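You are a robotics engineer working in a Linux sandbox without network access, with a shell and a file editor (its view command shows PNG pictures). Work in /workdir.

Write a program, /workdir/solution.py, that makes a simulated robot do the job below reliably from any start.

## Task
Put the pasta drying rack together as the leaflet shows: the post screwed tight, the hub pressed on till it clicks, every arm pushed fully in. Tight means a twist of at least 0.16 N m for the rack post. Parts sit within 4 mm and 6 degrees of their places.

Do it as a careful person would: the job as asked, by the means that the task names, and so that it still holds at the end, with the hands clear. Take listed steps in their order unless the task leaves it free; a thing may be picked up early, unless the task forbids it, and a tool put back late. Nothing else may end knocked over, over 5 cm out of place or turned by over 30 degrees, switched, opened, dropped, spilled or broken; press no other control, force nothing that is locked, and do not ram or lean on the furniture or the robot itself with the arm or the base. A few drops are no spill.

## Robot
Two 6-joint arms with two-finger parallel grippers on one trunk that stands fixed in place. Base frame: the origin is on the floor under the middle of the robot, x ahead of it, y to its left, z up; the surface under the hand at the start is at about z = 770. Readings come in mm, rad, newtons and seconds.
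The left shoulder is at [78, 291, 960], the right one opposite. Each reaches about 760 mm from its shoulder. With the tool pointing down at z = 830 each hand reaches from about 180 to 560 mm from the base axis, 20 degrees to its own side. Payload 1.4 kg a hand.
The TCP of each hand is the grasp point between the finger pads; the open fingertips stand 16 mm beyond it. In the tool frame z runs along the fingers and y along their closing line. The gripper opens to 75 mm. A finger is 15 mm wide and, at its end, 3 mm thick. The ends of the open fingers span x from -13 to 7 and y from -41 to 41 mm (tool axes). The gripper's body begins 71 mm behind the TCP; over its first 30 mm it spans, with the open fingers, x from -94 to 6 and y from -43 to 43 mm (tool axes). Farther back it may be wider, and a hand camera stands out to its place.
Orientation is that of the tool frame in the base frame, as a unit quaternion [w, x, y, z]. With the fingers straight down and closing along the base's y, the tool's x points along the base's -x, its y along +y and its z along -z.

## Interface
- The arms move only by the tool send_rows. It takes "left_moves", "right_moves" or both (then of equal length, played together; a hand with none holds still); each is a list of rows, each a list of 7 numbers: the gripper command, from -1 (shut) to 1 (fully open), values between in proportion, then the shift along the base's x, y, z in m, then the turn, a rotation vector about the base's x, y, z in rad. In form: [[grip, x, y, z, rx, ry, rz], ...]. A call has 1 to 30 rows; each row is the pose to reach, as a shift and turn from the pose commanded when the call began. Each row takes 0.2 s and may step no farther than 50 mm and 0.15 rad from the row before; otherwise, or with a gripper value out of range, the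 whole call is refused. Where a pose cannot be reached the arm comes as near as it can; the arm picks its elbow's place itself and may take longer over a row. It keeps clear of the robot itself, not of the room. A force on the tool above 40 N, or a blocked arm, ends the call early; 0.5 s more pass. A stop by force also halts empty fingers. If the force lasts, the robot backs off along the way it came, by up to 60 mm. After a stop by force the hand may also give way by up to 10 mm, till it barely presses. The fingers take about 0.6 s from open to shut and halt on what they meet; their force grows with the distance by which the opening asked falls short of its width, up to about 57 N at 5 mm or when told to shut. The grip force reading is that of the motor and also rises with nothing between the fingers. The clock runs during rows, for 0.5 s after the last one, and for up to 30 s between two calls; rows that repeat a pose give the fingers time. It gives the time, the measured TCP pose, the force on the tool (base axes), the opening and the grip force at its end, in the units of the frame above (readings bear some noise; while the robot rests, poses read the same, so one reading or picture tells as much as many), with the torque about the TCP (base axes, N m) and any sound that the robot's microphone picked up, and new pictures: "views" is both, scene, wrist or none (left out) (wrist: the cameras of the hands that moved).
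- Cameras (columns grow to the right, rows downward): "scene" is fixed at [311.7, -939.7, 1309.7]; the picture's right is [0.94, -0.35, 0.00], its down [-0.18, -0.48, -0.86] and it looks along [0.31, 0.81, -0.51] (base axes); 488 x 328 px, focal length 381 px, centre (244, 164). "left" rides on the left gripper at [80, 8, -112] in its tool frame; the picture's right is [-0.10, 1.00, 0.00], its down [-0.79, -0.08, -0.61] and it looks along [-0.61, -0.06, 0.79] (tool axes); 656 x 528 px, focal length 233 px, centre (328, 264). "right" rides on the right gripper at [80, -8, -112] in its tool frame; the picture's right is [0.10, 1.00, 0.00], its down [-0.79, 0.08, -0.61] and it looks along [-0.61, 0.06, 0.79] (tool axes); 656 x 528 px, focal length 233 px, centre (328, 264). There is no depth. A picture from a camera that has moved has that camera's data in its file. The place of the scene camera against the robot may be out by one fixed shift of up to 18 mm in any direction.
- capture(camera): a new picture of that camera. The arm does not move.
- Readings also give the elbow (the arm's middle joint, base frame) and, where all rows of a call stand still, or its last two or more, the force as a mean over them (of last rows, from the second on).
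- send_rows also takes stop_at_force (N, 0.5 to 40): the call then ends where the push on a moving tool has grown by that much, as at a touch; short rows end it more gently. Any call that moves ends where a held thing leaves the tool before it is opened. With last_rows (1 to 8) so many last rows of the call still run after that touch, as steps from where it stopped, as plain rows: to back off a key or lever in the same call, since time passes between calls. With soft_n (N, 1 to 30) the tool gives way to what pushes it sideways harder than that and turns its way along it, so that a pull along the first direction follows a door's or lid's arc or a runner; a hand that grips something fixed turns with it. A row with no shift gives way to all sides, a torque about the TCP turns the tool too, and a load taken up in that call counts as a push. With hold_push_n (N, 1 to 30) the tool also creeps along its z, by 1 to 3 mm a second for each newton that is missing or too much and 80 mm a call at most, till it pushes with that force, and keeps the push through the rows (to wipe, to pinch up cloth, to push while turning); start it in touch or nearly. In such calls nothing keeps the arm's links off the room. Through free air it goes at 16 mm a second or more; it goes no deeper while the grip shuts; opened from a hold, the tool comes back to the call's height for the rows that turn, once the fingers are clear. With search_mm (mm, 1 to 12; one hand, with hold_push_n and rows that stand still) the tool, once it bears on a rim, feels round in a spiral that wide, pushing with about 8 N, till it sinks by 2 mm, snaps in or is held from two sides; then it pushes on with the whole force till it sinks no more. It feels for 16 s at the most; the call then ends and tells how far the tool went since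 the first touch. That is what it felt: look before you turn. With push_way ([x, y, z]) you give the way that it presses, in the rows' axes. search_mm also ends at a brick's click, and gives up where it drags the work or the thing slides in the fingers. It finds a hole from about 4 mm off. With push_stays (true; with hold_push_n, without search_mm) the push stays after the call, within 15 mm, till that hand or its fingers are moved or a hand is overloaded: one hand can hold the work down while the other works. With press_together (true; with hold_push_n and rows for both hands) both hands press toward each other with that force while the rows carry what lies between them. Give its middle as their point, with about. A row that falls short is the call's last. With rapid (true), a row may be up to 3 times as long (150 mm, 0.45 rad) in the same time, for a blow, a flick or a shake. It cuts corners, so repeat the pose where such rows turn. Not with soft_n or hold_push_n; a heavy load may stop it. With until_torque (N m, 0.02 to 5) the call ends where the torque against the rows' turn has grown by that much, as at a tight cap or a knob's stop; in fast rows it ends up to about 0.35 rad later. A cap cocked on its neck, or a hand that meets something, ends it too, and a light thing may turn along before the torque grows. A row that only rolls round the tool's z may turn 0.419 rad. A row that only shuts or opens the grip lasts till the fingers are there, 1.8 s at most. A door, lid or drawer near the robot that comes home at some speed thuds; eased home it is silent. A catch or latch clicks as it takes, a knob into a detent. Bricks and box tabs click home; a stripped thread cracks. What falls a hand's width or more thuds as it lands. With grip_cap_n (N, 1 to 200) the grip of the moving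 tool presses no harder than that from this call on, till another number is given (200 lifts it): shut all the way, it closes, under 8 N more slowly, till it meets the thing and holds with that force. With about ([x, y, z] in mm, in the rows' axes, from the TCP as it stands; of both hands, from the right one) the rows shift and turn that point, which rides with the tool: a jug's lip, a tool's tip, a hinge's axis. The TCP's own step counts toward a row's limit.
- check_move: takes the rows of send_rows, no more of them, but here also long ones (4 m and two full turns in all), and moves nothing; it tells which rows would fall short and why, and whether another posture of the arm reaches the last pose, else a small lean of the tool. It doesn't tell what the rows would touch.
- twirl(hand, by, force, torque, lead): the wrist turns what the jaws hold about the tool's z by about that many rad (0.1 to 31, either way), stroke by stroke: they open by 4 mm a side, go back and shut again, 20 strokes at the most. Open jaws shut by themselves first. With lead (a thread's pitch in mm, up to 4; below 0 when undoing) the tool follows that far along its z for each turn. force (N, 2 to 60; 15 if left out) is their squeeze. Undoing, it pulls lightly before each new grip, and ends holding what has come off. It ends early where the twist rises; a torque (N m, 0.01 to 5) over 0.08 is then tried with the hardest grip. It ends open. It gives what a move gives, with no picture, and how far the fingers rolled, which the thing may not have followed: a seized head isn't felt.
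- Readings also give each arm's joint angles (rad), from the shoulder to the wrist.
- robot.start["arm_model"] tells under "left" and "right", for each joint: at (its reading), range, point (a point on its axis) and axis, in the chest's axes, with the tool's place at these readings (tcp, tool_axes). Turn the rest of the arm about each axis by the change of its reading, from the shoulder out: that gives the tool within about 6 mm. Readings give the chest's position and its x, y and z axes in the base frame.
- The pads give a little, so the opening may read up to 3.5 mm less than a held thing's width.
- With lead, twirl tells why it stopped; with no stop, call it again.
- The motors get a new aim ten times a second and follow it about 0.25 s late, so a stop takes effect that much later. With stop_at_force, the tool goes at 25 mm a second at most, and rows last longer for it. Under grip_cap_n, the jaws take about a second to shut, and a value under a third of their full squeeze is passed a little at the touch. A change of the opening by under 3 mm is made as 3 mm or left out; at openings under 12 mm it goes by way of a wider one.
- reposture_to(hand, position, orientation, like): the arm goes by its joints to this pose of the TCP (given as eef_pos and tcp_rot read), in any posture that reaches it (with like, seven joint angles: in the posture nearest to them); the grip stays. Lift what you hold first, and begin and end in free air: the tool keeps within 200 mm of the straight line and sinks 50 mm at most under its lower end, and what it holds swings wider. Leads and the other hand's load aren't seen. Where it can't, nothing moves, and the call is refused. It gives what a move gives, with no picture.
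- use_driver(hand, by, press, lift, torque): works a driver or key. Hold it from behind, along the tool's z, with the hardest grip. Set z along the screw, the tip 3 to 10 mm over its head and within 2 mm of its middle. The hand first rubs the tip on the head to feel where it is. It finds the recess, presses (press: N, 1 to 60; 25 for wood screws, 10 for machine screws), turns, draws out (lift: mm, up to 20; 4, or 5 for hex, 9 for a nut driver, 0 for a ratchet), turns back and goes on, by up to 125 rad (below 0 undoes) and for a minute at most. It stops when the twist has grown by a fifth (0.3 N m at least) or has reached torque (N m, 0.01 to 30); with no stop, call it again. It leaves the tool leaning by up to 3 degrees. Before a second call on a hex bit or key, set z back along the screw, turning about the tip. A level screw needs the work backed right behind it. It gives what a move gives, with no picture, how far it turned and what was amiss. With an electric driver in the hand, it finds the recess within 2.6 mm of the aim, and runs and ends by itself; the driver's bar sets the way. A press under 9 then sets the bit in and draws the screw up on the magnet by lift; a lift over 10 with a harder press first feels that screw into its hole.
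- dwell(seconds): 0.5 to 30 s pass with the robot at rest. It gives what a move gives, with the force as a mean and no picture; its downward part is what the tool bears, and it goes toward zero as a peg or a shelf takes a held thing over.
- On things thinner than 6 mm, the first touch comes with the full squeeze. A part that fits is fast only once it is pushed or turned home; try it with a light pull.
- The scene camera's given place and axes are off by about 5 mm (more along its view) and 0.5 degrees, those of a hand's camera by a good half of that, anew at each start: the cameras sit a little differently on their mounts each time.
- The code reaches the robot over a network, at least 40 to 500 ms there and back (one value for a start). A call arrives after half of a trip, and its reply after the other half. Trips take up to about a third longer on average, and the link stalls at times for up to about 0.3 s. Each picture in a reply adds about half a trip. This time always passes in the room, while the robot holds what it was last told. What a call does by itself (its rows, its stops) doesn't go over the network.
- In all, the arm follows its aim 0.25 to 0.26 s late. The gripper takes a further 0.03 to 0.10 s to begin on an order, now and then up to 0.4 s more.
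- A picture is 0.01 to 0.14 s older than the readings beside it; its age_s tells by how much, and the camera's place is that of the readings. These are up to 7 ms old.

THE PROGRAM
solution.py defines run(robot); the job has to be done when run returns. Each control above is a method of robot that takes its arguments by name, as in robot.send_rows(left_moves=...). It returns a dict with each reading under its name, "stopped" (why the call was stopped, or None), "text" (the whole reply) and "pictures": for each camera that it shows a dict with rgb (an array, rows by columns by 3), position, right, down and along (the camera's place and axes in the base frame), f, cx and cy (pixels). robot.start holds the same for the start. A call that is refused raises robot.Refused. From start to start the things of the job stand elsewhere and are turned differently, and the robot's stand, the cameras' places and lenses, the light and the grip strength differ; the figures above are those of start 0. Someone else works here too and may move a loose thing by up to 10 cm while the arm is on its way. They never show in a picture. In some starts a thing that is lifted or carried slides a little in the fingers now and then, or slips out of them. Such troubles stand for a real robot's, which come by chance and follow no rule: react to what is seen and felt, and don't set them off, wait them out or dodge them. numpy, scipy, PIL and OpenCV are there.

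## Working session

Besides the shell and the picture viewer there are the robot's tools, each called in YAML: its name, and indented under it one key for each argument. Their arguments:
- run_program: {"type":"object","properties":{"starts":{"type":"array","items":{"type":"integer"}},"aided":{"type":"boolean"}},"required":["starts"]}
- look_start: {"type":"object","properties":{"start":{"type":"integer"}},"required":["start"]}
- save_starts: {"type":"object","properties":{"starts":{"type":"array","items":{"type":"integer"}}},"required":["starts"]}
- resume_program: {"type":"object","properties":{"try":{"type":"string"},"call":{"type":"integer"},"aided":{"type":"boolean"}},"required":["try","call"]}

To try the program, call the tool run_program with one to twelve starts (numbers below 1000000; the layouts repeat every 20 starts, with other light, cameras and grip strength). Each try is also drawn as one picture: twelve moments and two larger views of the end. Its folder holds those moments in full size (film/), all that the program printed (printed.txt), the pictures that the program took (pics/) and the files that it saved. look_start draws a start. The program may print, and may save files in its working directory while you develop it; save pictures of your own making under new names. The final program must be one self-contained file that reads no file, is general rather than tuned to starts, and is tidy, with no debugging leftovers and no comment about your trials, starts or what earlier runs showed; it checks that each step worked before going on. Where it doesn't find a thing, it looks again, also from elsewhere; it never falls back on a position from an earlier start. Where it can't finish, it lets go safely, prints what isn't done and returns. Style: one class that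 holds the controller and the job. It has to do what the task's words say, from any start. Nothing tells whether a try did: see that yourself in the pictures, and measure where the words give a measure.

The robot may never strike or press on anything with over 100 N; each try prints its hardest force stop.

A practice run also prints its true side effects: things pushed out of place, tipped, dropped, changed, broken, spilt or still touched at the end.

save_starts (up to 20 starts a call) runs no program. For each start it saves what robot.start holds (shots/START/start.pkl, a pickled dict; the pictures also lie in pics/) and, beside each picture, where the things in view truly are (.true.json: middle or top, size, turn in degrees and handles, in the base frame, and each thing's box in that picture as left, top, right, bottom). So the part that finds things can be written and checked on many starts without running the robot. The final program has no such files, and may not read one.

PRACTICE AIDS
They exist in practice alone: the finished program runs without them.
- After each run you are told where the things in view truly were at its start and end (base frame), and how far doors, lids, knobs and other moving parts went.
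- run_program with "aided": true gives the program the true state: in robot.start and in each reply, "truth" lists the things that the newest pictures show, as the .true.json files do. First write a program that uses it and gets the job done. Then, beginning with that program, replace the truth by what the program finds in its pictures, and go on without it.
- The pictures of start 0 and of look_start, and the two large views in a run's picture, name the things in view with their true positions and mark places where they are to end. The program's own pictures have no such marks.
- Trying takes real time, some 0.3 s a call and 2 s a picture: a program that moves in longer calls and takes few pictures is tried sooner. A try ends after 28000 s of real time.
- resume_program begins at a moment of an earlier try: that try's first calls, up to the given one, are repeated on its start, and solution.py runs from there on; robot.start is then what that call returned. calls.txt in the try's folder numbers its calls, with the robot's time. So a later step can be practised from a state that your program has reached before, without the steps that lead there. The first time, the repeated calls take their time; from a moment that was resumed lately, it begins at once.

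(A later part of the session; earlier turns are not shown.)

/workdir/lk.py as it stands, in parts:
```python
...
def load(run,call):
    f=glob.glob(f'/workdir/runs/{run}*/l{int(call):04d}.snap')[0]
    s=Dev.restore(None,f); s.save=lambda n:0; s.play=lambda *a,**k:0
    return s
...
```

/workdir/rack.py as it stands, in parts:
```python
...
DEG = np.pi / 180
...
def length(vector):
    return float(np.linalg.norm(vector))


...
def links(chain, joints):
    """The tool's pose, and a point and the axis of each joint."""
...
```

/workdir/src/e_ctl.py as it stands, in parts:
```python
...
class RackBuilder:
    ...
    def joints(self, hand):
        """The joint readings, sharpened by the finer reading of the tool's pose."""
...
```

run_program:
  starts: [1,3,17]

```text
start 1: the program ran to its end; ended at 1121 s after 473 calls; force stops 0; side effects: none; picture: runs/031_start1/film.png
truly, at the start (base frame, mm): rack arm middle [520.0, 109.0, 793.0], turned -90.0 degrees; rack arm middle [520.0, -391.0, 793.0], turned -90.0 degrees; rack arm middle [520.0, 154.0, 793.0], turned -90.0 degrees; rack arm middle [520.0, -436.0, 793.0], turned -90.0 degrees; rack arm middle [520.0, 199.0, 793.0], turned -90.0 degrees; rack arm middle [520.0, -481.0, 793.0], turned -90.0 degrees; rack arm middle [520.0, 244.0, 793.0], turned -90.0 degrees; rack arm middle [520.0, -526.0, 793.0], turned -90.0 degrees; rack post middle [553.0, -327.0, 801.0], turned -90.0 degrees; rack hub middle [510.0, 32.0, 806.0], turned -90.0 degrees; tea towel middle [514.0, 450.0, 771.0], its own corners [[719.0, 292.0, 771.0], [721.0, 593.0, 771.0], [318.0, 602.0, 771.0], [316.0, 300.0, 771.0]], 100% lying open
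truly, at the end (base frame, mm): rack arm middle [497.0, 29.0, 1010.0], turned 171.0 degrees; rack arm middle [424.0, 13.0, 1010.0], turned -143.0 degrees; rack arm middle [386.0, -49.0, 1010.0], turned -99.0 degrees; rack arm middle [403.0, -122.0, 1010.0], turned -53.0 degrees; rack arm middle [464.0, -160.0, 1010.0], turned -9.0 degrees; rack arm middle [520.0, -480.0, 793.0], turned -90.0 degrees; rack arm middle [575.0, -82.0, 1010.0], turned 81.0 degrees; rack arm middle [520.0, -525.0, 793.0], turned -90.0 degrees; rack post middle [481.0, -66.0, 907.0], turned -92.0 degrees; rack hub middle [481.0, -66.0, 1027.0], turned -55.0 degrees; tea towel middle [514.0, 450.0, 771.0], its own corners [[719.0, 292.0, 771.0], [721.0, 593.0, 771.0], [318.0, 602.0, 771.0], [316.0, 300.0, 771.0]], 100% lying open; green work board middle [570.0, -139.0, 783.0], turned -90.0 degrees; pasta rack foot middle [481.0, -66.0, 796.0], turned -117.0 degrees
truly, parts that move: tomato ketchup bottle flip lid turns from 0 (shut) to 150 (open) degrees: -0 at the start, -0 to -0 on the way, -0 at the end
 0. ] slack [0.6, 0.3] 
  [403] land r [-0.2  0.5  1.1]
  [405] push 3:3.0 5:3.2
  [414] push 8.5:3.9 10:4.3 10:4.4 11:4.7 11:4.8 12:5.1 12:14.4 13:23.9 13:24.5
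  [418] look lr x1  arm 4:0.94 e19/19 [ 6.3 -1.1  1.9 -0.1  1.2  0. ] AT [ -0.3   0.2 -20.4] tilt [2.4 0.3] foot:0.88 e98/113 [-0.3  0.5 -0.   0.   0.  -0. ] slack [0.8, 0.4] 
== fit_arm call 418 t 1001.1 rack [487.52 -54.76 779.9 ]
  [422] look l x1  foot:0.83 e0/17 [ 0.7  0.4 -0.   0.   0.   0.1] slack [0.5] 
  [423] land l [-0.4  1.  -5.9]
  [424] land l [0.6 0.4 1.4]
  [427] stroke l 5->-84 got -86 twist -0.25 shift [1. 3.] moved [-5. -7.] gap 26.4 strain [-0.5 -0.3 -0.1  0.9  2.   0.5]
  [428] look l x1  foot:0.92 e0/0 [ 0.9 -1.7 -0.   0.   0.   0.1] slack [1.3] 
  [431] look l x1  foot:0.78 e6/6 [-0.2  5.1 -0.   0.   0.  -0.6] slack [0.6] 
  [432] land l [-1.8  0.6 -4.7]
  [433] land l [ 0.2 -0.4  1.2]
  [438] look r x1  arm 5:0.91 e15/15 [ 4.3  2.9  1.8 -0.3  0.2 -0. ] slack [1.3] 
  [439] land r [-3.2 -0.2 -2.6]
  [440] look r x1  arm 5:0.86 e14/15 [ 0.3 -0.8  0.   0.4  0.  -0. ] slack [1.0] 
  [441] land r [-0.7  0.2 -0.9]
  [444] look r x1  arm 5:0.80 e12/12 [-0.5 -0.3 -0.5  0.4 -0.1 -0. ] slack [1.5] 
  [446] look lr x1  arm 5:0.88 e17/20 [ 0.  -0.1  0.1 -0.2 -0.1  0. ] AT [ 5.4  1.3 36.2] tilt [-1.1 -0.5] foot:0.87 e101/102 [-0.5 -2.  -0.   0.   0.   0.2] slack [0.7, 0.3] 
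  [447] land r [-1.4 -2.2 -8.5]
  [448] land r [-0.5  0.9 -0.4]
  [449] look lr x1  arm 5:0.89 e13/13 [ 0.1  0.   0.   0.  -0.1 -0. ] AT [ 0.7 -1.1  4.9] tilt [-0.2 -0.1] foot:0.87 e117/120 [-0.  -0.1 -0.   0.   0.   0. ] slack [0.7, 0.2] 
  [450] land r [ 0.3 -0.9  0.6]
  [454] push 3:2.6 5:2.7 7:3.1 8.5:3.6
  [459] push 8.5:8.7 10:15.8 10:22.7 11:23.2 11:23.3
  [463] look lr x1  arm 5:0.91 e15/17 [ 4.3 -0.3  0.5  0.   1.7 -0. ] AT [ -0.4   0.2 -21. ] tilt [2.5 0.4] foot:0.90 e100/104 [-0.1 -0.1 -0.   0.   0.   0.1] slack [0.8, 0.2] 
== fit_arm call 463 t 1096.7 rack [483.01 -63.49 779.9 ]
  [467] look l x1  foot:0.83 e0/0 [-0.4  0.  -0.   0.   0.   0.4] slack [0.6] 
  [468] land l [ 3.2 -1.9 -6. ]
    ['fit_arm:1410', 'bring_hole:1381', 'take_hold:1207', 'land:1620', 'land:816', '<genexpr>:816', 'reach:655'] call 468
Setback: the left hand cannot reach [ 483.  -64. 1047.].
  [470] t=1113.5 send_rows None ["left hand out of reach, approached as far as the arm can: row 1 (row 1: the arm can't take that pose from this posture; short by 30.0 mm and 0.035 rad)"]
Setback: a row was out of reach.
Not fitted: arm 7, arm 8.

start 3: the program ran to its end; ended at 346 s after 136 calls; force stops 0; side effects: none; picture: runs/031_start3/film.png
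truly, at the start (base frame, mm): rack arm middle [520.0, 109.0, 793.0], turned -90.0 degrees; rack arm middle [520.0, -391.0, 793.0], turned -90.0 degrees; rack arm middle [520.0, 154.0, 793.0], turned -90.0 degrees; rack arm middle [520.0, -436.0, 793.0], turned -90.0 degrees; rack arm middle [520.0, 199.0, 793.0], turned -90.0 degrees; rack arm middle [520.0, -481.0, 793.0], turned -90.0 degrees; rack arm middle [520.0, 244.0, 793.0], turned -90.0 degrees; rack arm middle [520.0, -526.0, 793.0], turned -90.0 degrees; rack post middle [553.0, -327.0, 801.0], turned -90.0 degrees; rack hub middle [510.0, 32.0, 806.0], turned -90.0 degrees; tea towel middle [514.0, 450.0, 771.0], its own corners [[719.0, 292.0, 771.0], [721.0, 593.0, 771.0], [318.0, 602.0, 771.0], [316.0, 300.0, 771.0]], 100% lying open
truly, at the end (base frame, mm): rack arm middle [520.0, 110.0, 793.0], turned -90.0 degrees; rack arm middle [520.0, -390.0, 793.0], turned -90.0 degrees; rack arm middle [520.0, 155.0, 793.0], turned -90.0 degrees; rack arm middle [520.0, -435.0, 793.0], turned -90.0 degrees; rack arm middle [520.0, 200.0, 793.0], turned -90.0 degrees; rack arm middle [520.0, -480.0, 793.0], turned -90.0 degrees; rack arm middle [520.0, 245.0, 793.0], turned -90.0 degrees; rack arm middle [520.0, -525.0, 793.0], turned -90.0 degrees; rack post middle [669.0, -176.0, 908.0], turned 18.0 degrees; rack hub middle [510.0, 32.0, 806.0], turned -90.0 degrees; tea towel middle [514.0, 450.0, 771.0], its own corners [[719.0, 292.0, 771.0], [721.0, 593.0, 771.0], [318.0, 602.0, 771.0], [316.0, 300.0, 771.0]], 100% lying open; green work board middle [570.0, -140.0, 783.0], turned -90.0 degrees
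0/94 [-0.7 -5.2  0.   0.   0.   0. ] slack [0.6] 
  [70] land r [-0.4  1.5 -1.1]
  [73] stroke r 81->-44 got -45 twist -0.03 shift [0. 0.] moved [0. 0.] gap 26.9 strain [ 0.2 -0.3  0.2  0.3 -0.2 -0. ]
  [76] look r x1  foot:0.92 e92/98 [ 0.5 -4.9  0.   0.   0.   0. ] slack [0.6] 
  [77] land r [1.2 2.2 6.8]
  [78] land r [ -2.9  -0.5 -10.3]
  [81] stroke r 80->-45 got -44 twist 0.24 shift [0. 0.] moved [0. 0.] gap 26.9 strain [ 0.4 -0.9 -0.2  0.9  1.7 -0.1]
  [84] look r x1  foot:0.89 e91/100 [ 3.4 -5.5  0.   0.   0.   0. ] slack [0.6] 
  [85] land r [ 1.2  1.  12.4]
  [86] land r [ -3.6   0.7 -22.7]
  [89] stroke r 79->-45 got -44 twist 0.48 shift [0. 0.] moved [0. 0.] gap 26.9 strain [ 0.7 -1.1 -1.4  1.7  3.2 -0.2]
  [92] look r x1  foot:0.91 e94/100 [ 2.5 -6.5  0.   0.   0.   0. ] slack [0.6] 
  [93] land r [0.  1.6 1.1]
  [96] stroke r 79->-46 got -46 twist 0.03 shift [0. 0.] moved [0. 0.] gap 26.9 strain [ 0.2 -0.1  0.1  0.7 -0.6  0.3]
  [99] look r x1  foot:0.88 e89/99 [ 0.1 -6.4  0.   0.   0.   0. ] slack [0.6] 
  [100] land r [ -2.6   1.1 -11.5]
  [101] land r [0.1 0.2 2.4]
  [104] stroke r 78->-46 got -47 twist -0.07 shift [0. 0.] moved [0. 0.] gap 27.2 strain [ 0.1 -0.1  0.4  0.3 -0.7  0.1]
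  [107] look r x1  foot:0.90 e89/98 [ 0.5 -4.7  0.   0.   0.   0. ] slack [0.6] 
  [108] land r [ 0.3  0.8 -0. ]
  [111] stroke r 78->-47 got -48 twist -0.02 shift [0. 0.] moved [0. 0.] gap 26.9 strain [ 0.4 -0.3  0.2  0.4 -0.3 -0.1]
  [114] look r x1  foot:0.89 e86/97 [-0.  -7.7  0.   0.   0.   0. ] slack [0.6] 
  [115] land r [-2.2  1.4  5.8]
    ['screw_post:1299', 'take_hold:1207', 'land:1620', 'land:816', '<genexpr>:816', 'reach:655'] call 115
Setback: the right hand cannot reach [ 665. -172.  881.].
== screw_post call 118 t 299.8 rack [ 664.78 -171.55  781.47]
  [121] look r x1  foot:0.92 e99/103 [-0.3  0.2  0.   0.   0.   0. ] slack [0.8] 
  [124] look r x1  foot:0.91 e86/93 [ 0.1 -0.5  0.   0.   0.   0. ] slack [0.6] 
  [125] land r [-0.7  2.5 -3.8]
  [126] land r [-0.9 -1.9 -4.5]
  [129] stroke r 77->-48 got -48 twist -0.02 shift [0. 0.] moved [0. 0.] gap 26.9 strain [ 0.  -0.3  0.2  0.2  0.2 -0.2]
  [132] look r x1  foot:0.85 e79/98 [ 2.6 -5.1  0.   0.   0.   0. ] slack [0.6] 
  [133] land r [-12.2   3.2 -31.4]
    ['screw_post:1299', 'take_hold:1207', 'land:1620', 'land:816', '<genexpr>:816', 'reach:655'] call 133
Setback: the right hand cannot reach [ 670. -175.  881.].
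Not fitted: post, hub, arm 1, arm 2, arm 3, arm 4, arm 5, arm 6, arm 7, arm 8.

start 17: the program ran to its end; ended at 167 s after 72 calls; force stops 0; side effects: none; picture: runs/031_start17/film.png
truly, at the start (base frame, mm): rack arm middle [520.0, 109.0, 793.0], turned -90.0 degrees; rack arm middle [520.0, -391.0, 793.0], turned -90.0 degrees; rack arm middle [520.0, 154.0, 793.0], turned -90.0 degrees; rack arm middle [520.0, -436.0, 793.0], turned -90.0 degrees; rack arm middle [520.0, 199.0, 793.0], turned -90.0 degrees; rack arm middle [520.0, -481.0, 793.0], turned -90.0 degrees; rack arm middle [520.0, 244.0, 793.0], turned -90.0 degrees; rack arm middle [520.0, -526.0, 793.0], turned -90.0 degrees; rack post middle [553.0, -327.0, 801.0], turned -90.0 degrees; rack hub middle [510.0, 32.0, 806.0], turned -90.0 degrees; tea towel middle [514.0, 450.0, 771.0], its own corners [[719.0, 292.0, 771.0], [721.0, 593.0, 771.0], [318.0, 602.0, 771.0], [316.0, 300.0, 771.0]], 100% lying open
truly, at the end (base frame, mm): rack arm middle [520.0, 109.0, 793.0], turned -90.0 degrees; rack arm middle [520.0, -391.0, 793.0], turned -90.0 degrees; rack arm middle [520.0, 154.0, 793.0], turned -90.0 degrees; rack arm middle [520.0, -436.0, 793.0], turned -90.0 degrees; rack arm middle [520.0, 199.0, 793.0], turned -90.0 degrees; rack arm middle [520.0, -481.0, 793.0], turned -90.0 degrees; rack arm middle [520.0, 244.0, 793.0], turned -90.0 degrees; rack arm middle [520.0, -526.0, 793.0], turned -90.0 degrees; rack post middle [650.0, -155.0, 911.0], turned 34.0 degrees; rack hub middle [510.0, 32.0, 806.0], turned -90.0 degrees; tea towel middle [514.0, 450.0, 771.0], its own corners [[719.0, 292.0, 771.0], [721.0, 593.0, 771.0], [318.0, 602.0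, 771.0], [316.0, 300.0, 771.0]], 100% lying open; green work board middle [570.0, -140.0, 783.0], turned -90.0 degrees; pasta rack foot middle [650.0, -155.0, 796.0], turned -105.0 degrees
0,-326,802 h:511,33,800 a:521,200,794 a:521,155,794 a:521,-435,794 a:521,245,794 a:521,-390,795 a:521,110,794 a:521,-479,795 a:522,-527,790
== stand_post call 16 t 33.6 rack [ 639.01 -139.21  780.6 ]
  [19] look r x1  post:0.90 e27/31 [-0.3 -0.3  0.   0.   1.1 -0. ] slack [0.4] 
  [20] land r [-1.5  0.3  9.6]
  [21] look r x1  post:0.93 e12/12 [-0.1  0.3  0.1  0.   0.   0. ] slack [0.8] 
  [22] land r [-2.1 -1.9 -7. ]
  [25] look r x1  post:0.87 e11/11 [ 0.1  2.  -0.2  0.4 -0.9  0. ] slack [0.7] 
  [28] look lr x1  post:0.89 e18/21 [ 1.3  0.1 -1.3  0.1  2.6 -0. ] AT [-4.3 -2.7 29. ] tilt [ 2.8 -0. ] foot:0.88 e113/114 [-0.3 -0.4  0.   0.   0.   0. ] slack [0.2, 0.3] 
  [29] land r [ 1.  -0.5 -2.1]
  [30] land r [-1.1  1.2  0. ]
  [31] look lr x1  post:0.89 e21/21 [ 0.1  0.1 -0.  -0.   0.   0. ] AT [-0.4  2.4  6. ] tilt [ 0.1 -0.5] foot:0.76 e122/148 [0.1 0.1 0.  0.  0.  0. ] slack [0.2, 0.3] 
  [32] land r [-0.9 -1.1  0.4]
  [36] push 1:1.9 2:2.4 3:2.9 4:3.2
  [39] land r [-1.9 -1.5 -0.9]
  [40] look lr x1  post:0.88 e19/22 [ 0.1  0.1  0.1 -0.1  0.1 -0. ] AT [-3.3 -0.1  4.5] tilt [0.6 0.1] foot:0.75 e128/158 [0.2 0.2 0.  0.  0.  0. ] slack [0.2, 0.3] 
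  [41] land r [ 0.1 -0.2  0.4]
  [43] push 1:2.1 2:3.3
  [46] push 3:3.9 5:4.5 7:12.0
  [48] look lr x1  post:0.85 e20/20 [ 0.1 -0.   0.   0.  -1.2  0. ] AT [ 0.5 -0.2 -9.9] tilt [-0.7  0.1] foot:0.82 e165/192 [ 0.1  0.1  0.   0.   0.  -0. ] slack [0.2, 0.2] 
== screw_post call 49 t 107.9 rack [ 639.09 -139.23  780.6 ]
  [53] look r x1  foot:0.88 e93/104 [1.  1.4 0.  0.  0.  0. ] slack [0.6] 
  [54] land r [-1.7  0.2 -2.8]
  [57] stroke r 80->-44 got -45 twist 0.15 shift [0. 0.] moved [0. 0.] gap 26.9 strain [ 0.1 -0.5  0.2 -0.4 -0.5  1. ]
  [60] look r x1  foot:0.87 e91/106 [ 2.1 -4.8  0.   0.   0.   0. ] slack [0.7] 
  [61] land r [ -3.4   1.  -12. ]
  [62] land r [ -5.6  -1.3 -23.5]
  [65] stroke r 80->-44 got -44 twist 0.18 shift [0. 0.] moved [0. 0.] gap 26.9 strain [ 0.5 -1.3 -0.8 -0.3  1.7 -0. ]
  [68] look r x1  foot:0.81 e84/107 [ 4.3 -8.7  0.   0.   0.   0. ] slack [0.8] 
    ['screw_post:1299', 'take_hold:1207', 'land:1620', 'land:816', '<genexpr>:816', 'reach:655'] call 68
Setback: the right hand cannot reach [ 652. -146.  881.].
  [69] t=159.5 send_rows None ['right hand out of reach, approached as far as the arm can: row 1 (row 1: the arm is stretched; short by 0.0 mm and 0.052 rad)']
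Setback: a row was out of reach.
Not fitted: post, hub, arm 1, arm 2, arm 3, arm 4, arm 5, arm 6, arm 7, arm 8.
```

```bash
cd /workdir && sed -e 's/  */ /g' -e 's/\[ /[/g' -e 's/ \]/]/g' -e 's/-0\. /0 /g' -e 's/\b0\. /0 /g' -e 's/ -\?0\.\]/ 0]/g' runs/031_start1/printed.txt | cut -c1-170 | head -175
```

```text
== survey call 0 t 0.0 rack None
level 779.9 offsets [array([-0.22, 0.14, 0.01, 2.04, -1.12, -0.79]), array([0.14, 0.03, 0.01, -1.06, 1.08, 2.51])]
f:640,-139,790 p:551,-326,802 h:512,33,799 a:521,200,793 a:521,155,793 a:521,245,793 a:522,-390,794 a:522,-435,794 a:521,110,793 a:524,-531,786 a:524,-483,789
== stand_post call 16 t 38.1 rack [639.8 -139.44 779.9]
 [19] look r x1 post:0.94 e13/13 [1.5 -1. -0.2 0 0.2 0] slack [0.6] 
 [20] land r [-0.1 -0.9 -1.7]
 [21] look r x1 post:0.93 e12/12 [0.3 -0.4 0 0 0 0] slack [0.8] 
 [22] land r [1.2 1.4 3.]
 [25] look r x1 post:0.87 e11/11 [0 1.1 0 0.3 -0.4 0] slack [0.8] 
 [28] look lr x1 post:0.83 e20/22 [1.7 0.1 0.2 -0.2 1.7 0] AT [0.1 5.4 27.8] tilt [2.5 -0.7] foot:0.90 e129/130 [-1.9 0.5 0 0 0 0] slack [0.5, 0.2] 
 [29] land r [0 -1.3 -1.8]
 [30] land r [0 0 -0.3]
 [31] look lr x1 post:0.85 e23/23 [0.2 0 -0.1 0 0 0] AT [0.3 -1.3 5.4] tilt [-0.1 -0.2] foot:0.85 e182/202 [-0.3 0 0 0 0 0] slack [0.5, 0.4] 
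 [32] land r [-0.1 0 0]
 [34] push 1:2.7 2:3.9
 [36] push 3:4.6 5:10.9
 [38] look lr x1 post:0.85 e19/19 [0.3 0.1 0 -0.1 -0.7 0] AT [-0.2 -0.3 -9.8] tilt [0.1 0] foot:0.89 e221/238 [-0.2 0.4 0 0 0 0] slack [0.5, 0.3] 
== screw_post call 39 t 104.5 rack [637.1 -139.82 779.9]
 [43] look r x1 foot:0.91 e100/104 [1.3 -0.5 0 0 0 0] slack [0.5] 
 [46] stroke r 80->-44 got -45 twist 0.10 shift [0 0] moved [0 0] gap 26.7 strain [0 0 -0.3 0.4 -0.6 0.8]
 [49] look r x1 foot:0.92 e102/105 [-1. -1.8 0 0 0 0] slack [0.5] 
 [52] stroke r 80->-44 got -45 twist 0.08 shift [0 0] moved [0 0] gap 26.7 strain [0.2 -0.1 -0.2 0.3 -0.8 0.7]
 [55] look r x1 foot:0.91 e96/102 [-2.6 -3.9 0 0 0 0] slack [0.5] 
 [56] land r [-0.8 -0.2 7.]
 [57] land r [1.1 1.1 -6.9]
 [60] stroke r 80->-45 got -44 twist 0.27 shift [0 0] moved [0 0] gap 26.7 strain [0.1 -0.3 -0.9 1.2 0.4 0.7]
 [63] look r x1 foot:0.93 e98/102 [0.5 -4.9 0 0 0 0] slack [0.5] 
 [64] land r [0.7 0 4.1]
 [65] land r [-1.3 0.2 -4.7]
 [68] stroke r 80->-45 got -45 twist 0.15 shift [0 0] moved [0 0] gap 27.1 strain [0 -0.3 -0.2 0.1 0.3 0.5]
 [71] look r x1 foot:0.92 e95/100 [1.4 -3.9 0 0 0 0] slack [0.5] 
 [72] land r [0.3 -1.7 -1.5]
 [75] stroke r 80->-46 got -45 twist 0.18 shift [0 0] moved [0 0] gap 26.7 strain [-0.3 -0.1 -0.2 0.3 0.2 0.7]
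 [78] look r x1 foot:0.92 e98/103 [3. -2.4 0 0 0 0] slack [0.5] 
 [81] stroke r 78->-46 got -46 twist 0.22 shift [0 0] moved [0 0] gap 27.1 strain [-0.1 0.2 -0.4 0.7 -0.4 1.]
 [84] look r x1 foot:0.90 e95/103 [-0.2 -2.4 0 0 0 0] slack [0.4] 
 [87] stroke r 78->-46 got -46 twist 0.14 shift [0 0] moved [0 0] gap 26.7 strain [0.1 0.2 -0.4 0.5 -0.8 0.9]
 [90] look r x1 foot:0.88 e92/102 [-2.2 -2.8 0 0 0 0] slack [0.4] 
 [91] land r [0.5 0 4.2]
 [92] land r [-1.1 -0.5 -5.2]
 [95] stroke r 79->-46 got -46 twist 0.20 shift [0 0] moved [0 0] gap 27.1 strain [-0.1 -0.3 -0.4 0.5 0.5 0.5]
 [98] look r x1 foot:0.89 e94/101 [1.8 -4.3 0 0 0 0] slack [0.4] 
 [99] land r [1.1 -0.3 9.6]
 [100] land r [-1.5 -0.1 -5.5]
 [103] stroke r 78->-47 got -46 twist 0.25 shift [0 0] moved [0 0] gap 26.7 strain [0 -0.2 -0.6 0.6 0.5 0.7]
 [106] look r x1 foot:0.90 e91/98 [2. -4.1 0 0 0 0] slack [0.4] 
 [107] land r [-1.5 0.4 -1.3]
 [110] stroke r 78->-47 got -47 twist 0.12 shift [0 0] moved [0 0] gap 27.1 strain [-0.1 -0.1 0.4 -0.2 -0.4 0.8]
 [113] look r x1 foot:0.93 e95/98 [2.3 -2.3 0 0 0 0] slack [0.4] 
 [114] land r [-1.4 0.1 -4.9]
 [115] land r [-3.4 1.1 -7.1]
 [118] stroke r 78->-47 got -47 twist 0.10 shift [0 0] moved [0 0] gap 26.7 strain [0 -0.3 -0.2 0 0.1 0.5]
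 [121] look r x1 foot:0.94 e95/99 [0.5 -4.1 0 0 0 0] slack [0.5] 
 [122] land r [-4.9 -0.9 -13.9]
 [123] land r [2.8 0.4 10.2]
 [126] stroke r 78->-47 got -44 twist 1.30 shift [0 0] moved [12. 5.] gap 27.1 strain [0.1 0.5 0.5 3.7 2. 3.4]
 [130] look l x46 foot:0.90 e108/113 [0.3 4.3 0 0 0 0] post:0.84 e2/2 [0 0 0 0 0 0] AT [0 0 -14.5] tilt [0 0] slack [0.4] 
== seat_hub call 130 t 365.2 rack [677.85 -164.05 779.9]
 [133] look r x1 foot:0.95 e106/108 [0.3 -0.2 0 0 0 0] slack [0.4] 
 [134] land r [-0.2 -0.5 -0.1]
 [137] stroke r 72->-43 got -44 twist 0.12 shift [-63. 5.] moved [-64. -2.] gap 26.7 strain [0.5 0.3 -0.5 0.5 -0.9 0.7]
 [140] look r x1 foot:0.95 e105/106 [-1. -1.3 0 0 0 0] slack [0.5] 
 [143] stroke r 84->-46 got -47 twist 0.55 shift [-62. 9.] moved [-60. 4.] gap 26.4 strain [0.5 0 -0.2 1. 0.1 1.2]
 [146] look r x1 foot:0.96 e106/106 [-0.3 1.9 0 0 0 0] slack [0.6] 
 [147] land r [-0.7 -0.3 -5.8]
 [148] land r [-0.9 0.5 -0.4]
 [151] stroke r 86->-44 got -45 twist 0.16 shift [-33. 7.] moved [-30. 1.] gap 26.7 strain [0.6 0 -0.1 0.9 -0.7 0.4]
 [154] look r x1 foot:0.95 e102/103 [-0.8 1.7 0 0 0 0] slack [0.5] 
 [155] land r [-0.6 -0.3 -2.9]
 [158] stroke r 87->-43 got -44 twist 0.10 shift [-36. 12.] moved [-31. 11.] gap 27.1 strain [0.4 -0.4 0.3 1. 0 0.1]
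 [163] look r x1 hub:0.83 e128/139 [-0.3 0.1 0.2 0 0 0.1] slack [0.3] 
 [164] land r [0.3 -0.7 1.3]
 [165] look r x1 hub:0.74 e103/136 [0.2 2.4 0 0 0 0.1] slack [0.5] 
 [166] land r [0.8 -0.4 0.2]
 [169] look r x1 hub:0.78 e111/127 [1.2 -0.7 -1.4 0.1 -0.4 -0.7] slack [0.6] 
 [172] look lr x1 hub:0.85 e186/213 [0.3 0 -0.3 0.1 0 0] AT [6.6 7.6 31.7] tilt [0.2 -0.2] foot:0.96 e122/122 [-6. -4. 0 0 0 0] slack [0.6, 0.1] 
 [173] land r [0.7 -1.7 -2.5]
 [174] land r [-0.5 1.1 0.6]
 [175] look lr x1 hub:0.84 e186/210 [0.1 0 -0.1 0.1 0 0] AT [-0.7 -0.4 5.4] tilt [-0.1 0.2] foot:0.97 e121/122 [-0.3 0.3 0 0 0 0] slack [0.6, 0.2] 
 [176] land r [0.2 0.5 0.5]
 [177] push 1.5:6.8
 [187] t=511.9 send_rows None ['heard: snap']
 [187] push 6:13.1 8:14.2 10:14.7 12:14.9 14:15.4 16:16.1 18:16.6 20:18.9 22:19.4 24:20.9
 [191] look lr x1 hub:0.84 e178/212 [0 0 0.4 0 0 -0.1] AT [0 0 -13.8] tilt [0 0] foot:0.91 e133/134 [-0.2 -0.6 0 0 0 0] slack [0.6, 0.2] 
== place_rack call 191 t 518.6 rack [503.14 -151.85 779.9]
 [196] look r x1 foot:0.97 e106/107 [1.6 2.2 0 0 0 -0.4] slack [0.5] 
 [199] look r x1 foot:0.96 e108/109 [-0.1 0.3 0 0 0 0] slack [0.5] 
 [200] land r [-1.2 -0.5 -3.]
 [203] stroke r 88->-41 got -42 twist 0.43 shift [-7. 50.] moved [-1. 51.] gap 27.1 strain [0.5 -0.3 0.5 1.6 0.1 0.5]
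 [206] look r x1 foot:0.95 e104/104 [3.4 -0.2 0 0 0 0] slack [0.6] 
 [207] land r [-1.5 -0.1 -4.]
 [208] land r [-0.8 0.1 -0.3]
 [211] stroke r 94->-36 got -36 twist 0.44 shift [-11. 49.] moved [-3. 48.] gap 26.7 strain [0.5 0 0.3 1.7 -0.5 0.7]
== fit_arm call 213 t 581.1 rack [499.58 -53.74 779.9]
 [217] look r x3 foot:0.89 e40/40 [-1.9 3.3 0 0 0 14.3] slack [0.4] 
 [220] look r x1 foot:0.81 e18/18 [0.1 -0.1 0 0 0 0] slack [0.4] 
 [221] land r [-1.4 -1.4 -5.8]
 [222] land r [-0.1 -0.3 0.4]
 [227] look l x1 arm 6:0.90 e16/16 [0.3 0.1 0.3 0.2 0.1 0] slack [0.5] 
 [228] land l [-0.4 -1. -1.]
 [229] look l x1 arm 6:0.86 e14/16 [-0.1 -0.1 0 0 0 0] slack [0.8] 
 [230] land l [-0.5 0.3 0.2]
 [233] look l x1 arm 6:0.74 e11/13 [0.3 -0.4 -0.2 -0.2 0 0] slack [0.5] 
 [235] look lr x1 arm 6:0.91 e19/20 [0.4 0.1 -0.5 0 -0.1 0] AT [5. 1.7 32.5] tilt [-0.8 0.6] foot:0.89 e102/110 [-0.2 0.4 0 0 0 -0.1] slack [0.4, 0.2] 
 [236] land l [-2. 0.7 -7.2]
 [237] land l [1.2 -0.5 0.6]
 [238] look lr x1 arm 6:0.91 e14/14 [-0.1 0 0.2 0 0 0] AT [-1.6 -0.4 4.] tilt [0.3 -0.3] foot:0.90 e121/129 [0.1 0.1 0 0 0 0] slack [0.3, 0.3] 
 [239] land l [-0.8 -0.2 0.7]
 [243] push 3:2.7 5:2.7 7:3.1 8.5:3.5
 [248] push 8.5:7.4 10:15.1 10:22.4 11:23.2 11:23.1
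 [252] look lr x1 arm 6:0.93 e9/9 [3.5 0.2 0.7 0 1.9 0] AT [-0.4 -0.5 -20.7] tilt [2.4 0.1] foot:0.89 e112/115 [-0.7 -0.3 0 0 0 0] slack [0.4, 0.2] 
== fit_arm call 252 t 661.3 rack [503.6 -54.41 779.9]
 [256] look r x1 foot:0.83 e3/3 [0.4 0.2 0 0 0 0.3] slack [0.3] 
 [257] land r [2. 1.1 1.9]
 [260] stroke r 89->-8 got -10 twist -0.23 shift [-12. 3.] moved [-10. -8.] gap 26.4 strain [0.4 0.2 -0.5 0 -1.9 -0.3]
 [261] look r x1 foot:0.72 e0/0 [0.2 -3.6 0 0 0 0.7] slack [0.4] 
 [264] look r x1 foot:0.81 e14/14 [-1. 1. 0 0 0 0.4] slack [0.4] 
 [265] land r [-0.5 -2. -5.5]
 [266] land r [0 0.6 0.6]
 [271] look l x1 arm 2:0.91 e15/15 [0.3 0.1 0.1 0.1 0.1 0] slack [0.3] 
 [272] land l [-0.7 -0.1 -0.9]
 [273] look l x1 arm 2:0.86 e15/16 [-0.1 -0.3 -0.1 0.1 0 0] slack [0.6] 
 [274] land l [-1.1 -0.7 0.9]
 [277] look l x1 arm 2:0.80 e12/13 [-0.1 -0.1 -0.1 -0.6 -0.2 0] slack [0.4] 
 [279] look lr x1 arm 2:0.91 e19/20 [0.3 0.2 -0.1 0.2 -0.2 0] AT [6.2 2. 30.5] tilt [-1.1 0.5] foot:0.89 e104/108 [0.5 0 0 0 0 -0.4] slack [0.4, 0.3] 
 [280] land l [-1.8 0.8 -6.4]
 [281] land l [-0.7 -0.4 -0.5]
 [282] look lr x1 arm 2:0.92 e13/14 [0 0 0.4 0.1 -0.1 0] AT [-0.3 0.7 5.9] tilt [-0.1 0] foot:0.90 e122/126 [-0.3 0 0 0 0 -0.1] slack [0.4, 0.3] 
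 [283] land l [0 0.6 0.2]
 [286] push 3:2.7 5:3.2 7:5.4
 [291] push 8.5:10.2 10:17.8 10:22.4 11:22.9 11:22.8
 [295] look lr x1 arm 2:0.93 e17/17 [3.5 0.7 0.2 0.1 1.8 0] AT [-0.2 -0.4 -20.7] tilt [2.4 -0.6] foot:0.89 e116/122 [0.2 -0.8 0 0 0 0] slack [0.4, 0.3] 
== fit_arm call 295 t 751.2 rack [496.38 -60.6 779.9]
 [299] look r x1 foot:0.84 e11/11 [-0.7 0.4 0 0 0 0.3] slack [0.3] 
 [302] stroke r 89->-1 got -3 twist -0.23 shift [-8. 9.] moved [-4. 0] gap 26.4 strain [0.4 -0.1 -0.5 0.5 -1.6 -0.4]
 [303] look r x1 foot:0.76 e0/3 [-2.3 -5.2 0 0 0 1.1] slack [1.0] 
 [306] look r x1 foot:0.82 e12/12 [3.9 6.7 0 0 0 1.8] slack [0.4] 
 [311] look l x1 arm 1:0.90 e15/15 [0.1 0.3 0.4 -0.1 -0.1 0] slack [0.6] 
 [312] land l [-1. -0.4 -1.5]
 [313] look l x1 arm 1:0.87 e15/16 [0 -0.4 -0.3 0 0 0] slack [0.3] 
 [314] land l [-0.6 0.2 -0.9]
 [317] look l x1 arm 1:0.80 e12/13 [0.1 -0.1 -0.3 -0.3 0.2 0] slack [0.4] 
 [319] look lr x1 arm 1:0.92 e20/20 [0.3 0.1 -0.2 0 -0.2 0] AT [6.7 -0.4 30.6] tilt [-0.6 0.3] foot:0.87 e116/118 [0.8 0.9 0 0 0 -0.2] slack [0.4, 0.1] 
 [320] land l [-2.4 1.1 -6.7]
 [321] land l [-0.1 0.4 1.1]
 [322] look lr x1 arm 1:0.92 e13/13 [0 0 0.3 0 -0.1 0] AT [-1.9 -0.1 5.7] tilt [0 0.3] foot:0.88 e131/132 [0.1 -0.2 0 0 0 -0.1] slack [0.4, 0.1] 
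 [323] land l [-0.8 0.3 -0.7]
 [324] push 3:3.4
 [329] push 8.5:8.4 10:15.8 10:22.5 11:23.1 11:23.2
 [333] look lr x1 arm 1:0.92 e16/18 [3.8 0.4 0.3 0 1.7 0] AT [-0.5 0 -20.7] tilt [2.5 -0.3] foot:0.88 e129/131 [0.5 0.4 0 0 0 -0.1] slack [0.4, 0.3] 
== fit_arm call 333 t 828.5 rack [492.45 -57.59 779.9]
 [337] look r x1 foot:0.86 e2/14 [-1.8 -2. 0 0 0 -0.1] slack [0.5] 
 [338] land r [-2. -0.9 0.7]
 [341] stroke r 89->-2 got -3 twist -0.28 shift [-4. 8.] moved [-2. 4.] gap 26.4 strain [0.1 0.2 -0.4 0 -1.2 -0.7]
 [342] look r x1 foot:0.80 e0/8 [4.3 -0.3 0 0 0 -0.1] slack [0.6] 
 [345] look r x1 foot:0.84 e0/8 [-3.6 1.5 0 0 0 0.9] slack [0.3] 
 [350] look l x1 arm 3:0.89 e15/15 [0.4 1.6 -0.3 -0.1 0.1 0] slack [0.2] 
 [351] land l [-0.9 -1.2 -2.2]
 [352] look l x1 arm 3:0.87 e15/16 [0 0.2 -0.3 0 0 0] slack [0.2] 
 [353] land l [-0.7 1.3 -0.3]
 [356] look l x1 arm 3:0.79 e13/13 [0.2 -0.3 0.5 -0.2 0 0] slack [0.2] 
 [358] look lr x1 arm 3:0.92 e20/20 [0.1 -0.1 -0.3 -0.1 0.1 0] AT [5.7 -0.1 31.] tilt [-0.7 0] foot:0.91 e104/111 [-1. -0.4 0 0 0 -0.1] slack [0.5, 0.4] 
 [359] land l [-1.4 0.8 -7.5]
 [360] land l [-0.7 0.2 1.4]
 [361] look lr x1 arm 3:0.92 e13/13 [0 0 0.2 0 -0.1 0] AT [-2.1 0.4 5.9] tilt [0.1 0.1] foot:0.91 e120/127 [0.3 0 0 0 0 0] slack [0.5, 0.4] 
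 [362] land l [-0.5 0.6 0.3]
 [365] push 3:2.3 5:2.7 7:3.2
 [370] push 8.5:3.6 10:10.9 10:19.6 11:23.0 11:23.1
 [374] look lr x1 arm 3:0.93 e18/18 [3.6 -0.3 0.9 -0.3 1.6 0] AT [-0.3 -0.4 -20.5] tilt [2.4 -0.3] foot:0.91 e115/125 [-0.3 0.7 0 0 0 -0.1] slack [0.4, 0.3] 
== fit_arm call 374 t 912.4 rack [491.89 -55.28 779.9]
 [380] look l x1 foot:0.80 e2/25 [-1. 1.1 0 0 0 0.4] slack [0.4] 
 [383] look l x1 foot:0.84 e0/0 [0.5 -2.9 0 0 0 -0.3] slack [0.4] 
 [384] land l [0 1.1 -3.]
 [387] stroke l 1->-48 got -50 twist -0.27 shift [-1. 4.] moved [-5. -3.] gap 26.7 strain [-0.4 -0.3 -0.2 0.3 0.9 1.2]
 [388] look l x1 foot:0.78 e14/14 [2.3 -3.5 0 0 0 0.3] slack [0.8] 
```

```bash
cd /workdir && python3 - <<'EOF'
from lk import *
import glob
for r,cs in (('031_start1',(21,31,43,121,175,220,238,467,273,440)),('031_start17',(21,60,68)),('031_start3',(132,))):
    for c in cs:
        s=load(r,c); print(r,c,[(s.joints(h)/DEG).round() for h in s.spec[0]])
print(s.hands[0].chain.low/DEG,s.hands[0].chain.high/DEG)
h=s.hands[0]
for j3 in (5,10,13,16,20,25,30,35,40):
    p=links(h.chain,np.array([0,40,j3,0,90,0])*DEG)[1]; print(j3,round(length((p[3]-p[1])*[1,0,1])),end='; ')
EOF
```

```text
031_start1 21 [array([-3., 67., 39., 75., 90., -6.])]
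031_start1 31 [array([ 28.,  66.,  35.,  34.,  63., -27.]), array([ 15.,  46., 112., -69.,  89.,  -3.])]
031_start1 43 [array([  1.,  68.,  43.,  35.,  18., -56.])]
031_start1 121 [array([ -1.,  76.,  27.,  40.,  18., -55.])]
031_start1 175 [array([ 37.,   9., 107.,  -1.,  69., -10.]), array([18., 26., 55., 65., 89., -3.])]
031_start1 220 [array([ 26.,  19.,  79.,  34.,  81., -10.])]
031_start1 238 [array([ 39.,   1., 103.,  28.,  89.,  -0.]), array([27., 19., 79., 34., 81., -9.])]
031_start1 467 [array([ 50.,  50.,  24.,  68., 128.,  42.])]
031_start1 273 [array([ 24.,  28., 120., -12., 107.,  18.])]
031_start1 440 [array([-21.,  29., 119., -10.,  75., -18.])]
031_start17 21 [array([-3., 68., 34., 77., 90., -3.])]
031_start17 60 [array([  2.,  75.,  31.,  40.,  19., -52.])]
031_start17 68 [array([  1.,  78.,  26.,  44.,  19., -52.])]
031_start3 132 [array([ -2.,  75.,  29.,  39.,  19., -51.])]
[-146.28  -86.28   20.63  -86.28    3.72 -116.28] [171.28 116.28 173.28  86.28 176.28 116.28]
5 515; 10 516; 13 516; 16 516; 20 516; 25 514; 30 511; 35 507; 40 503; 
```

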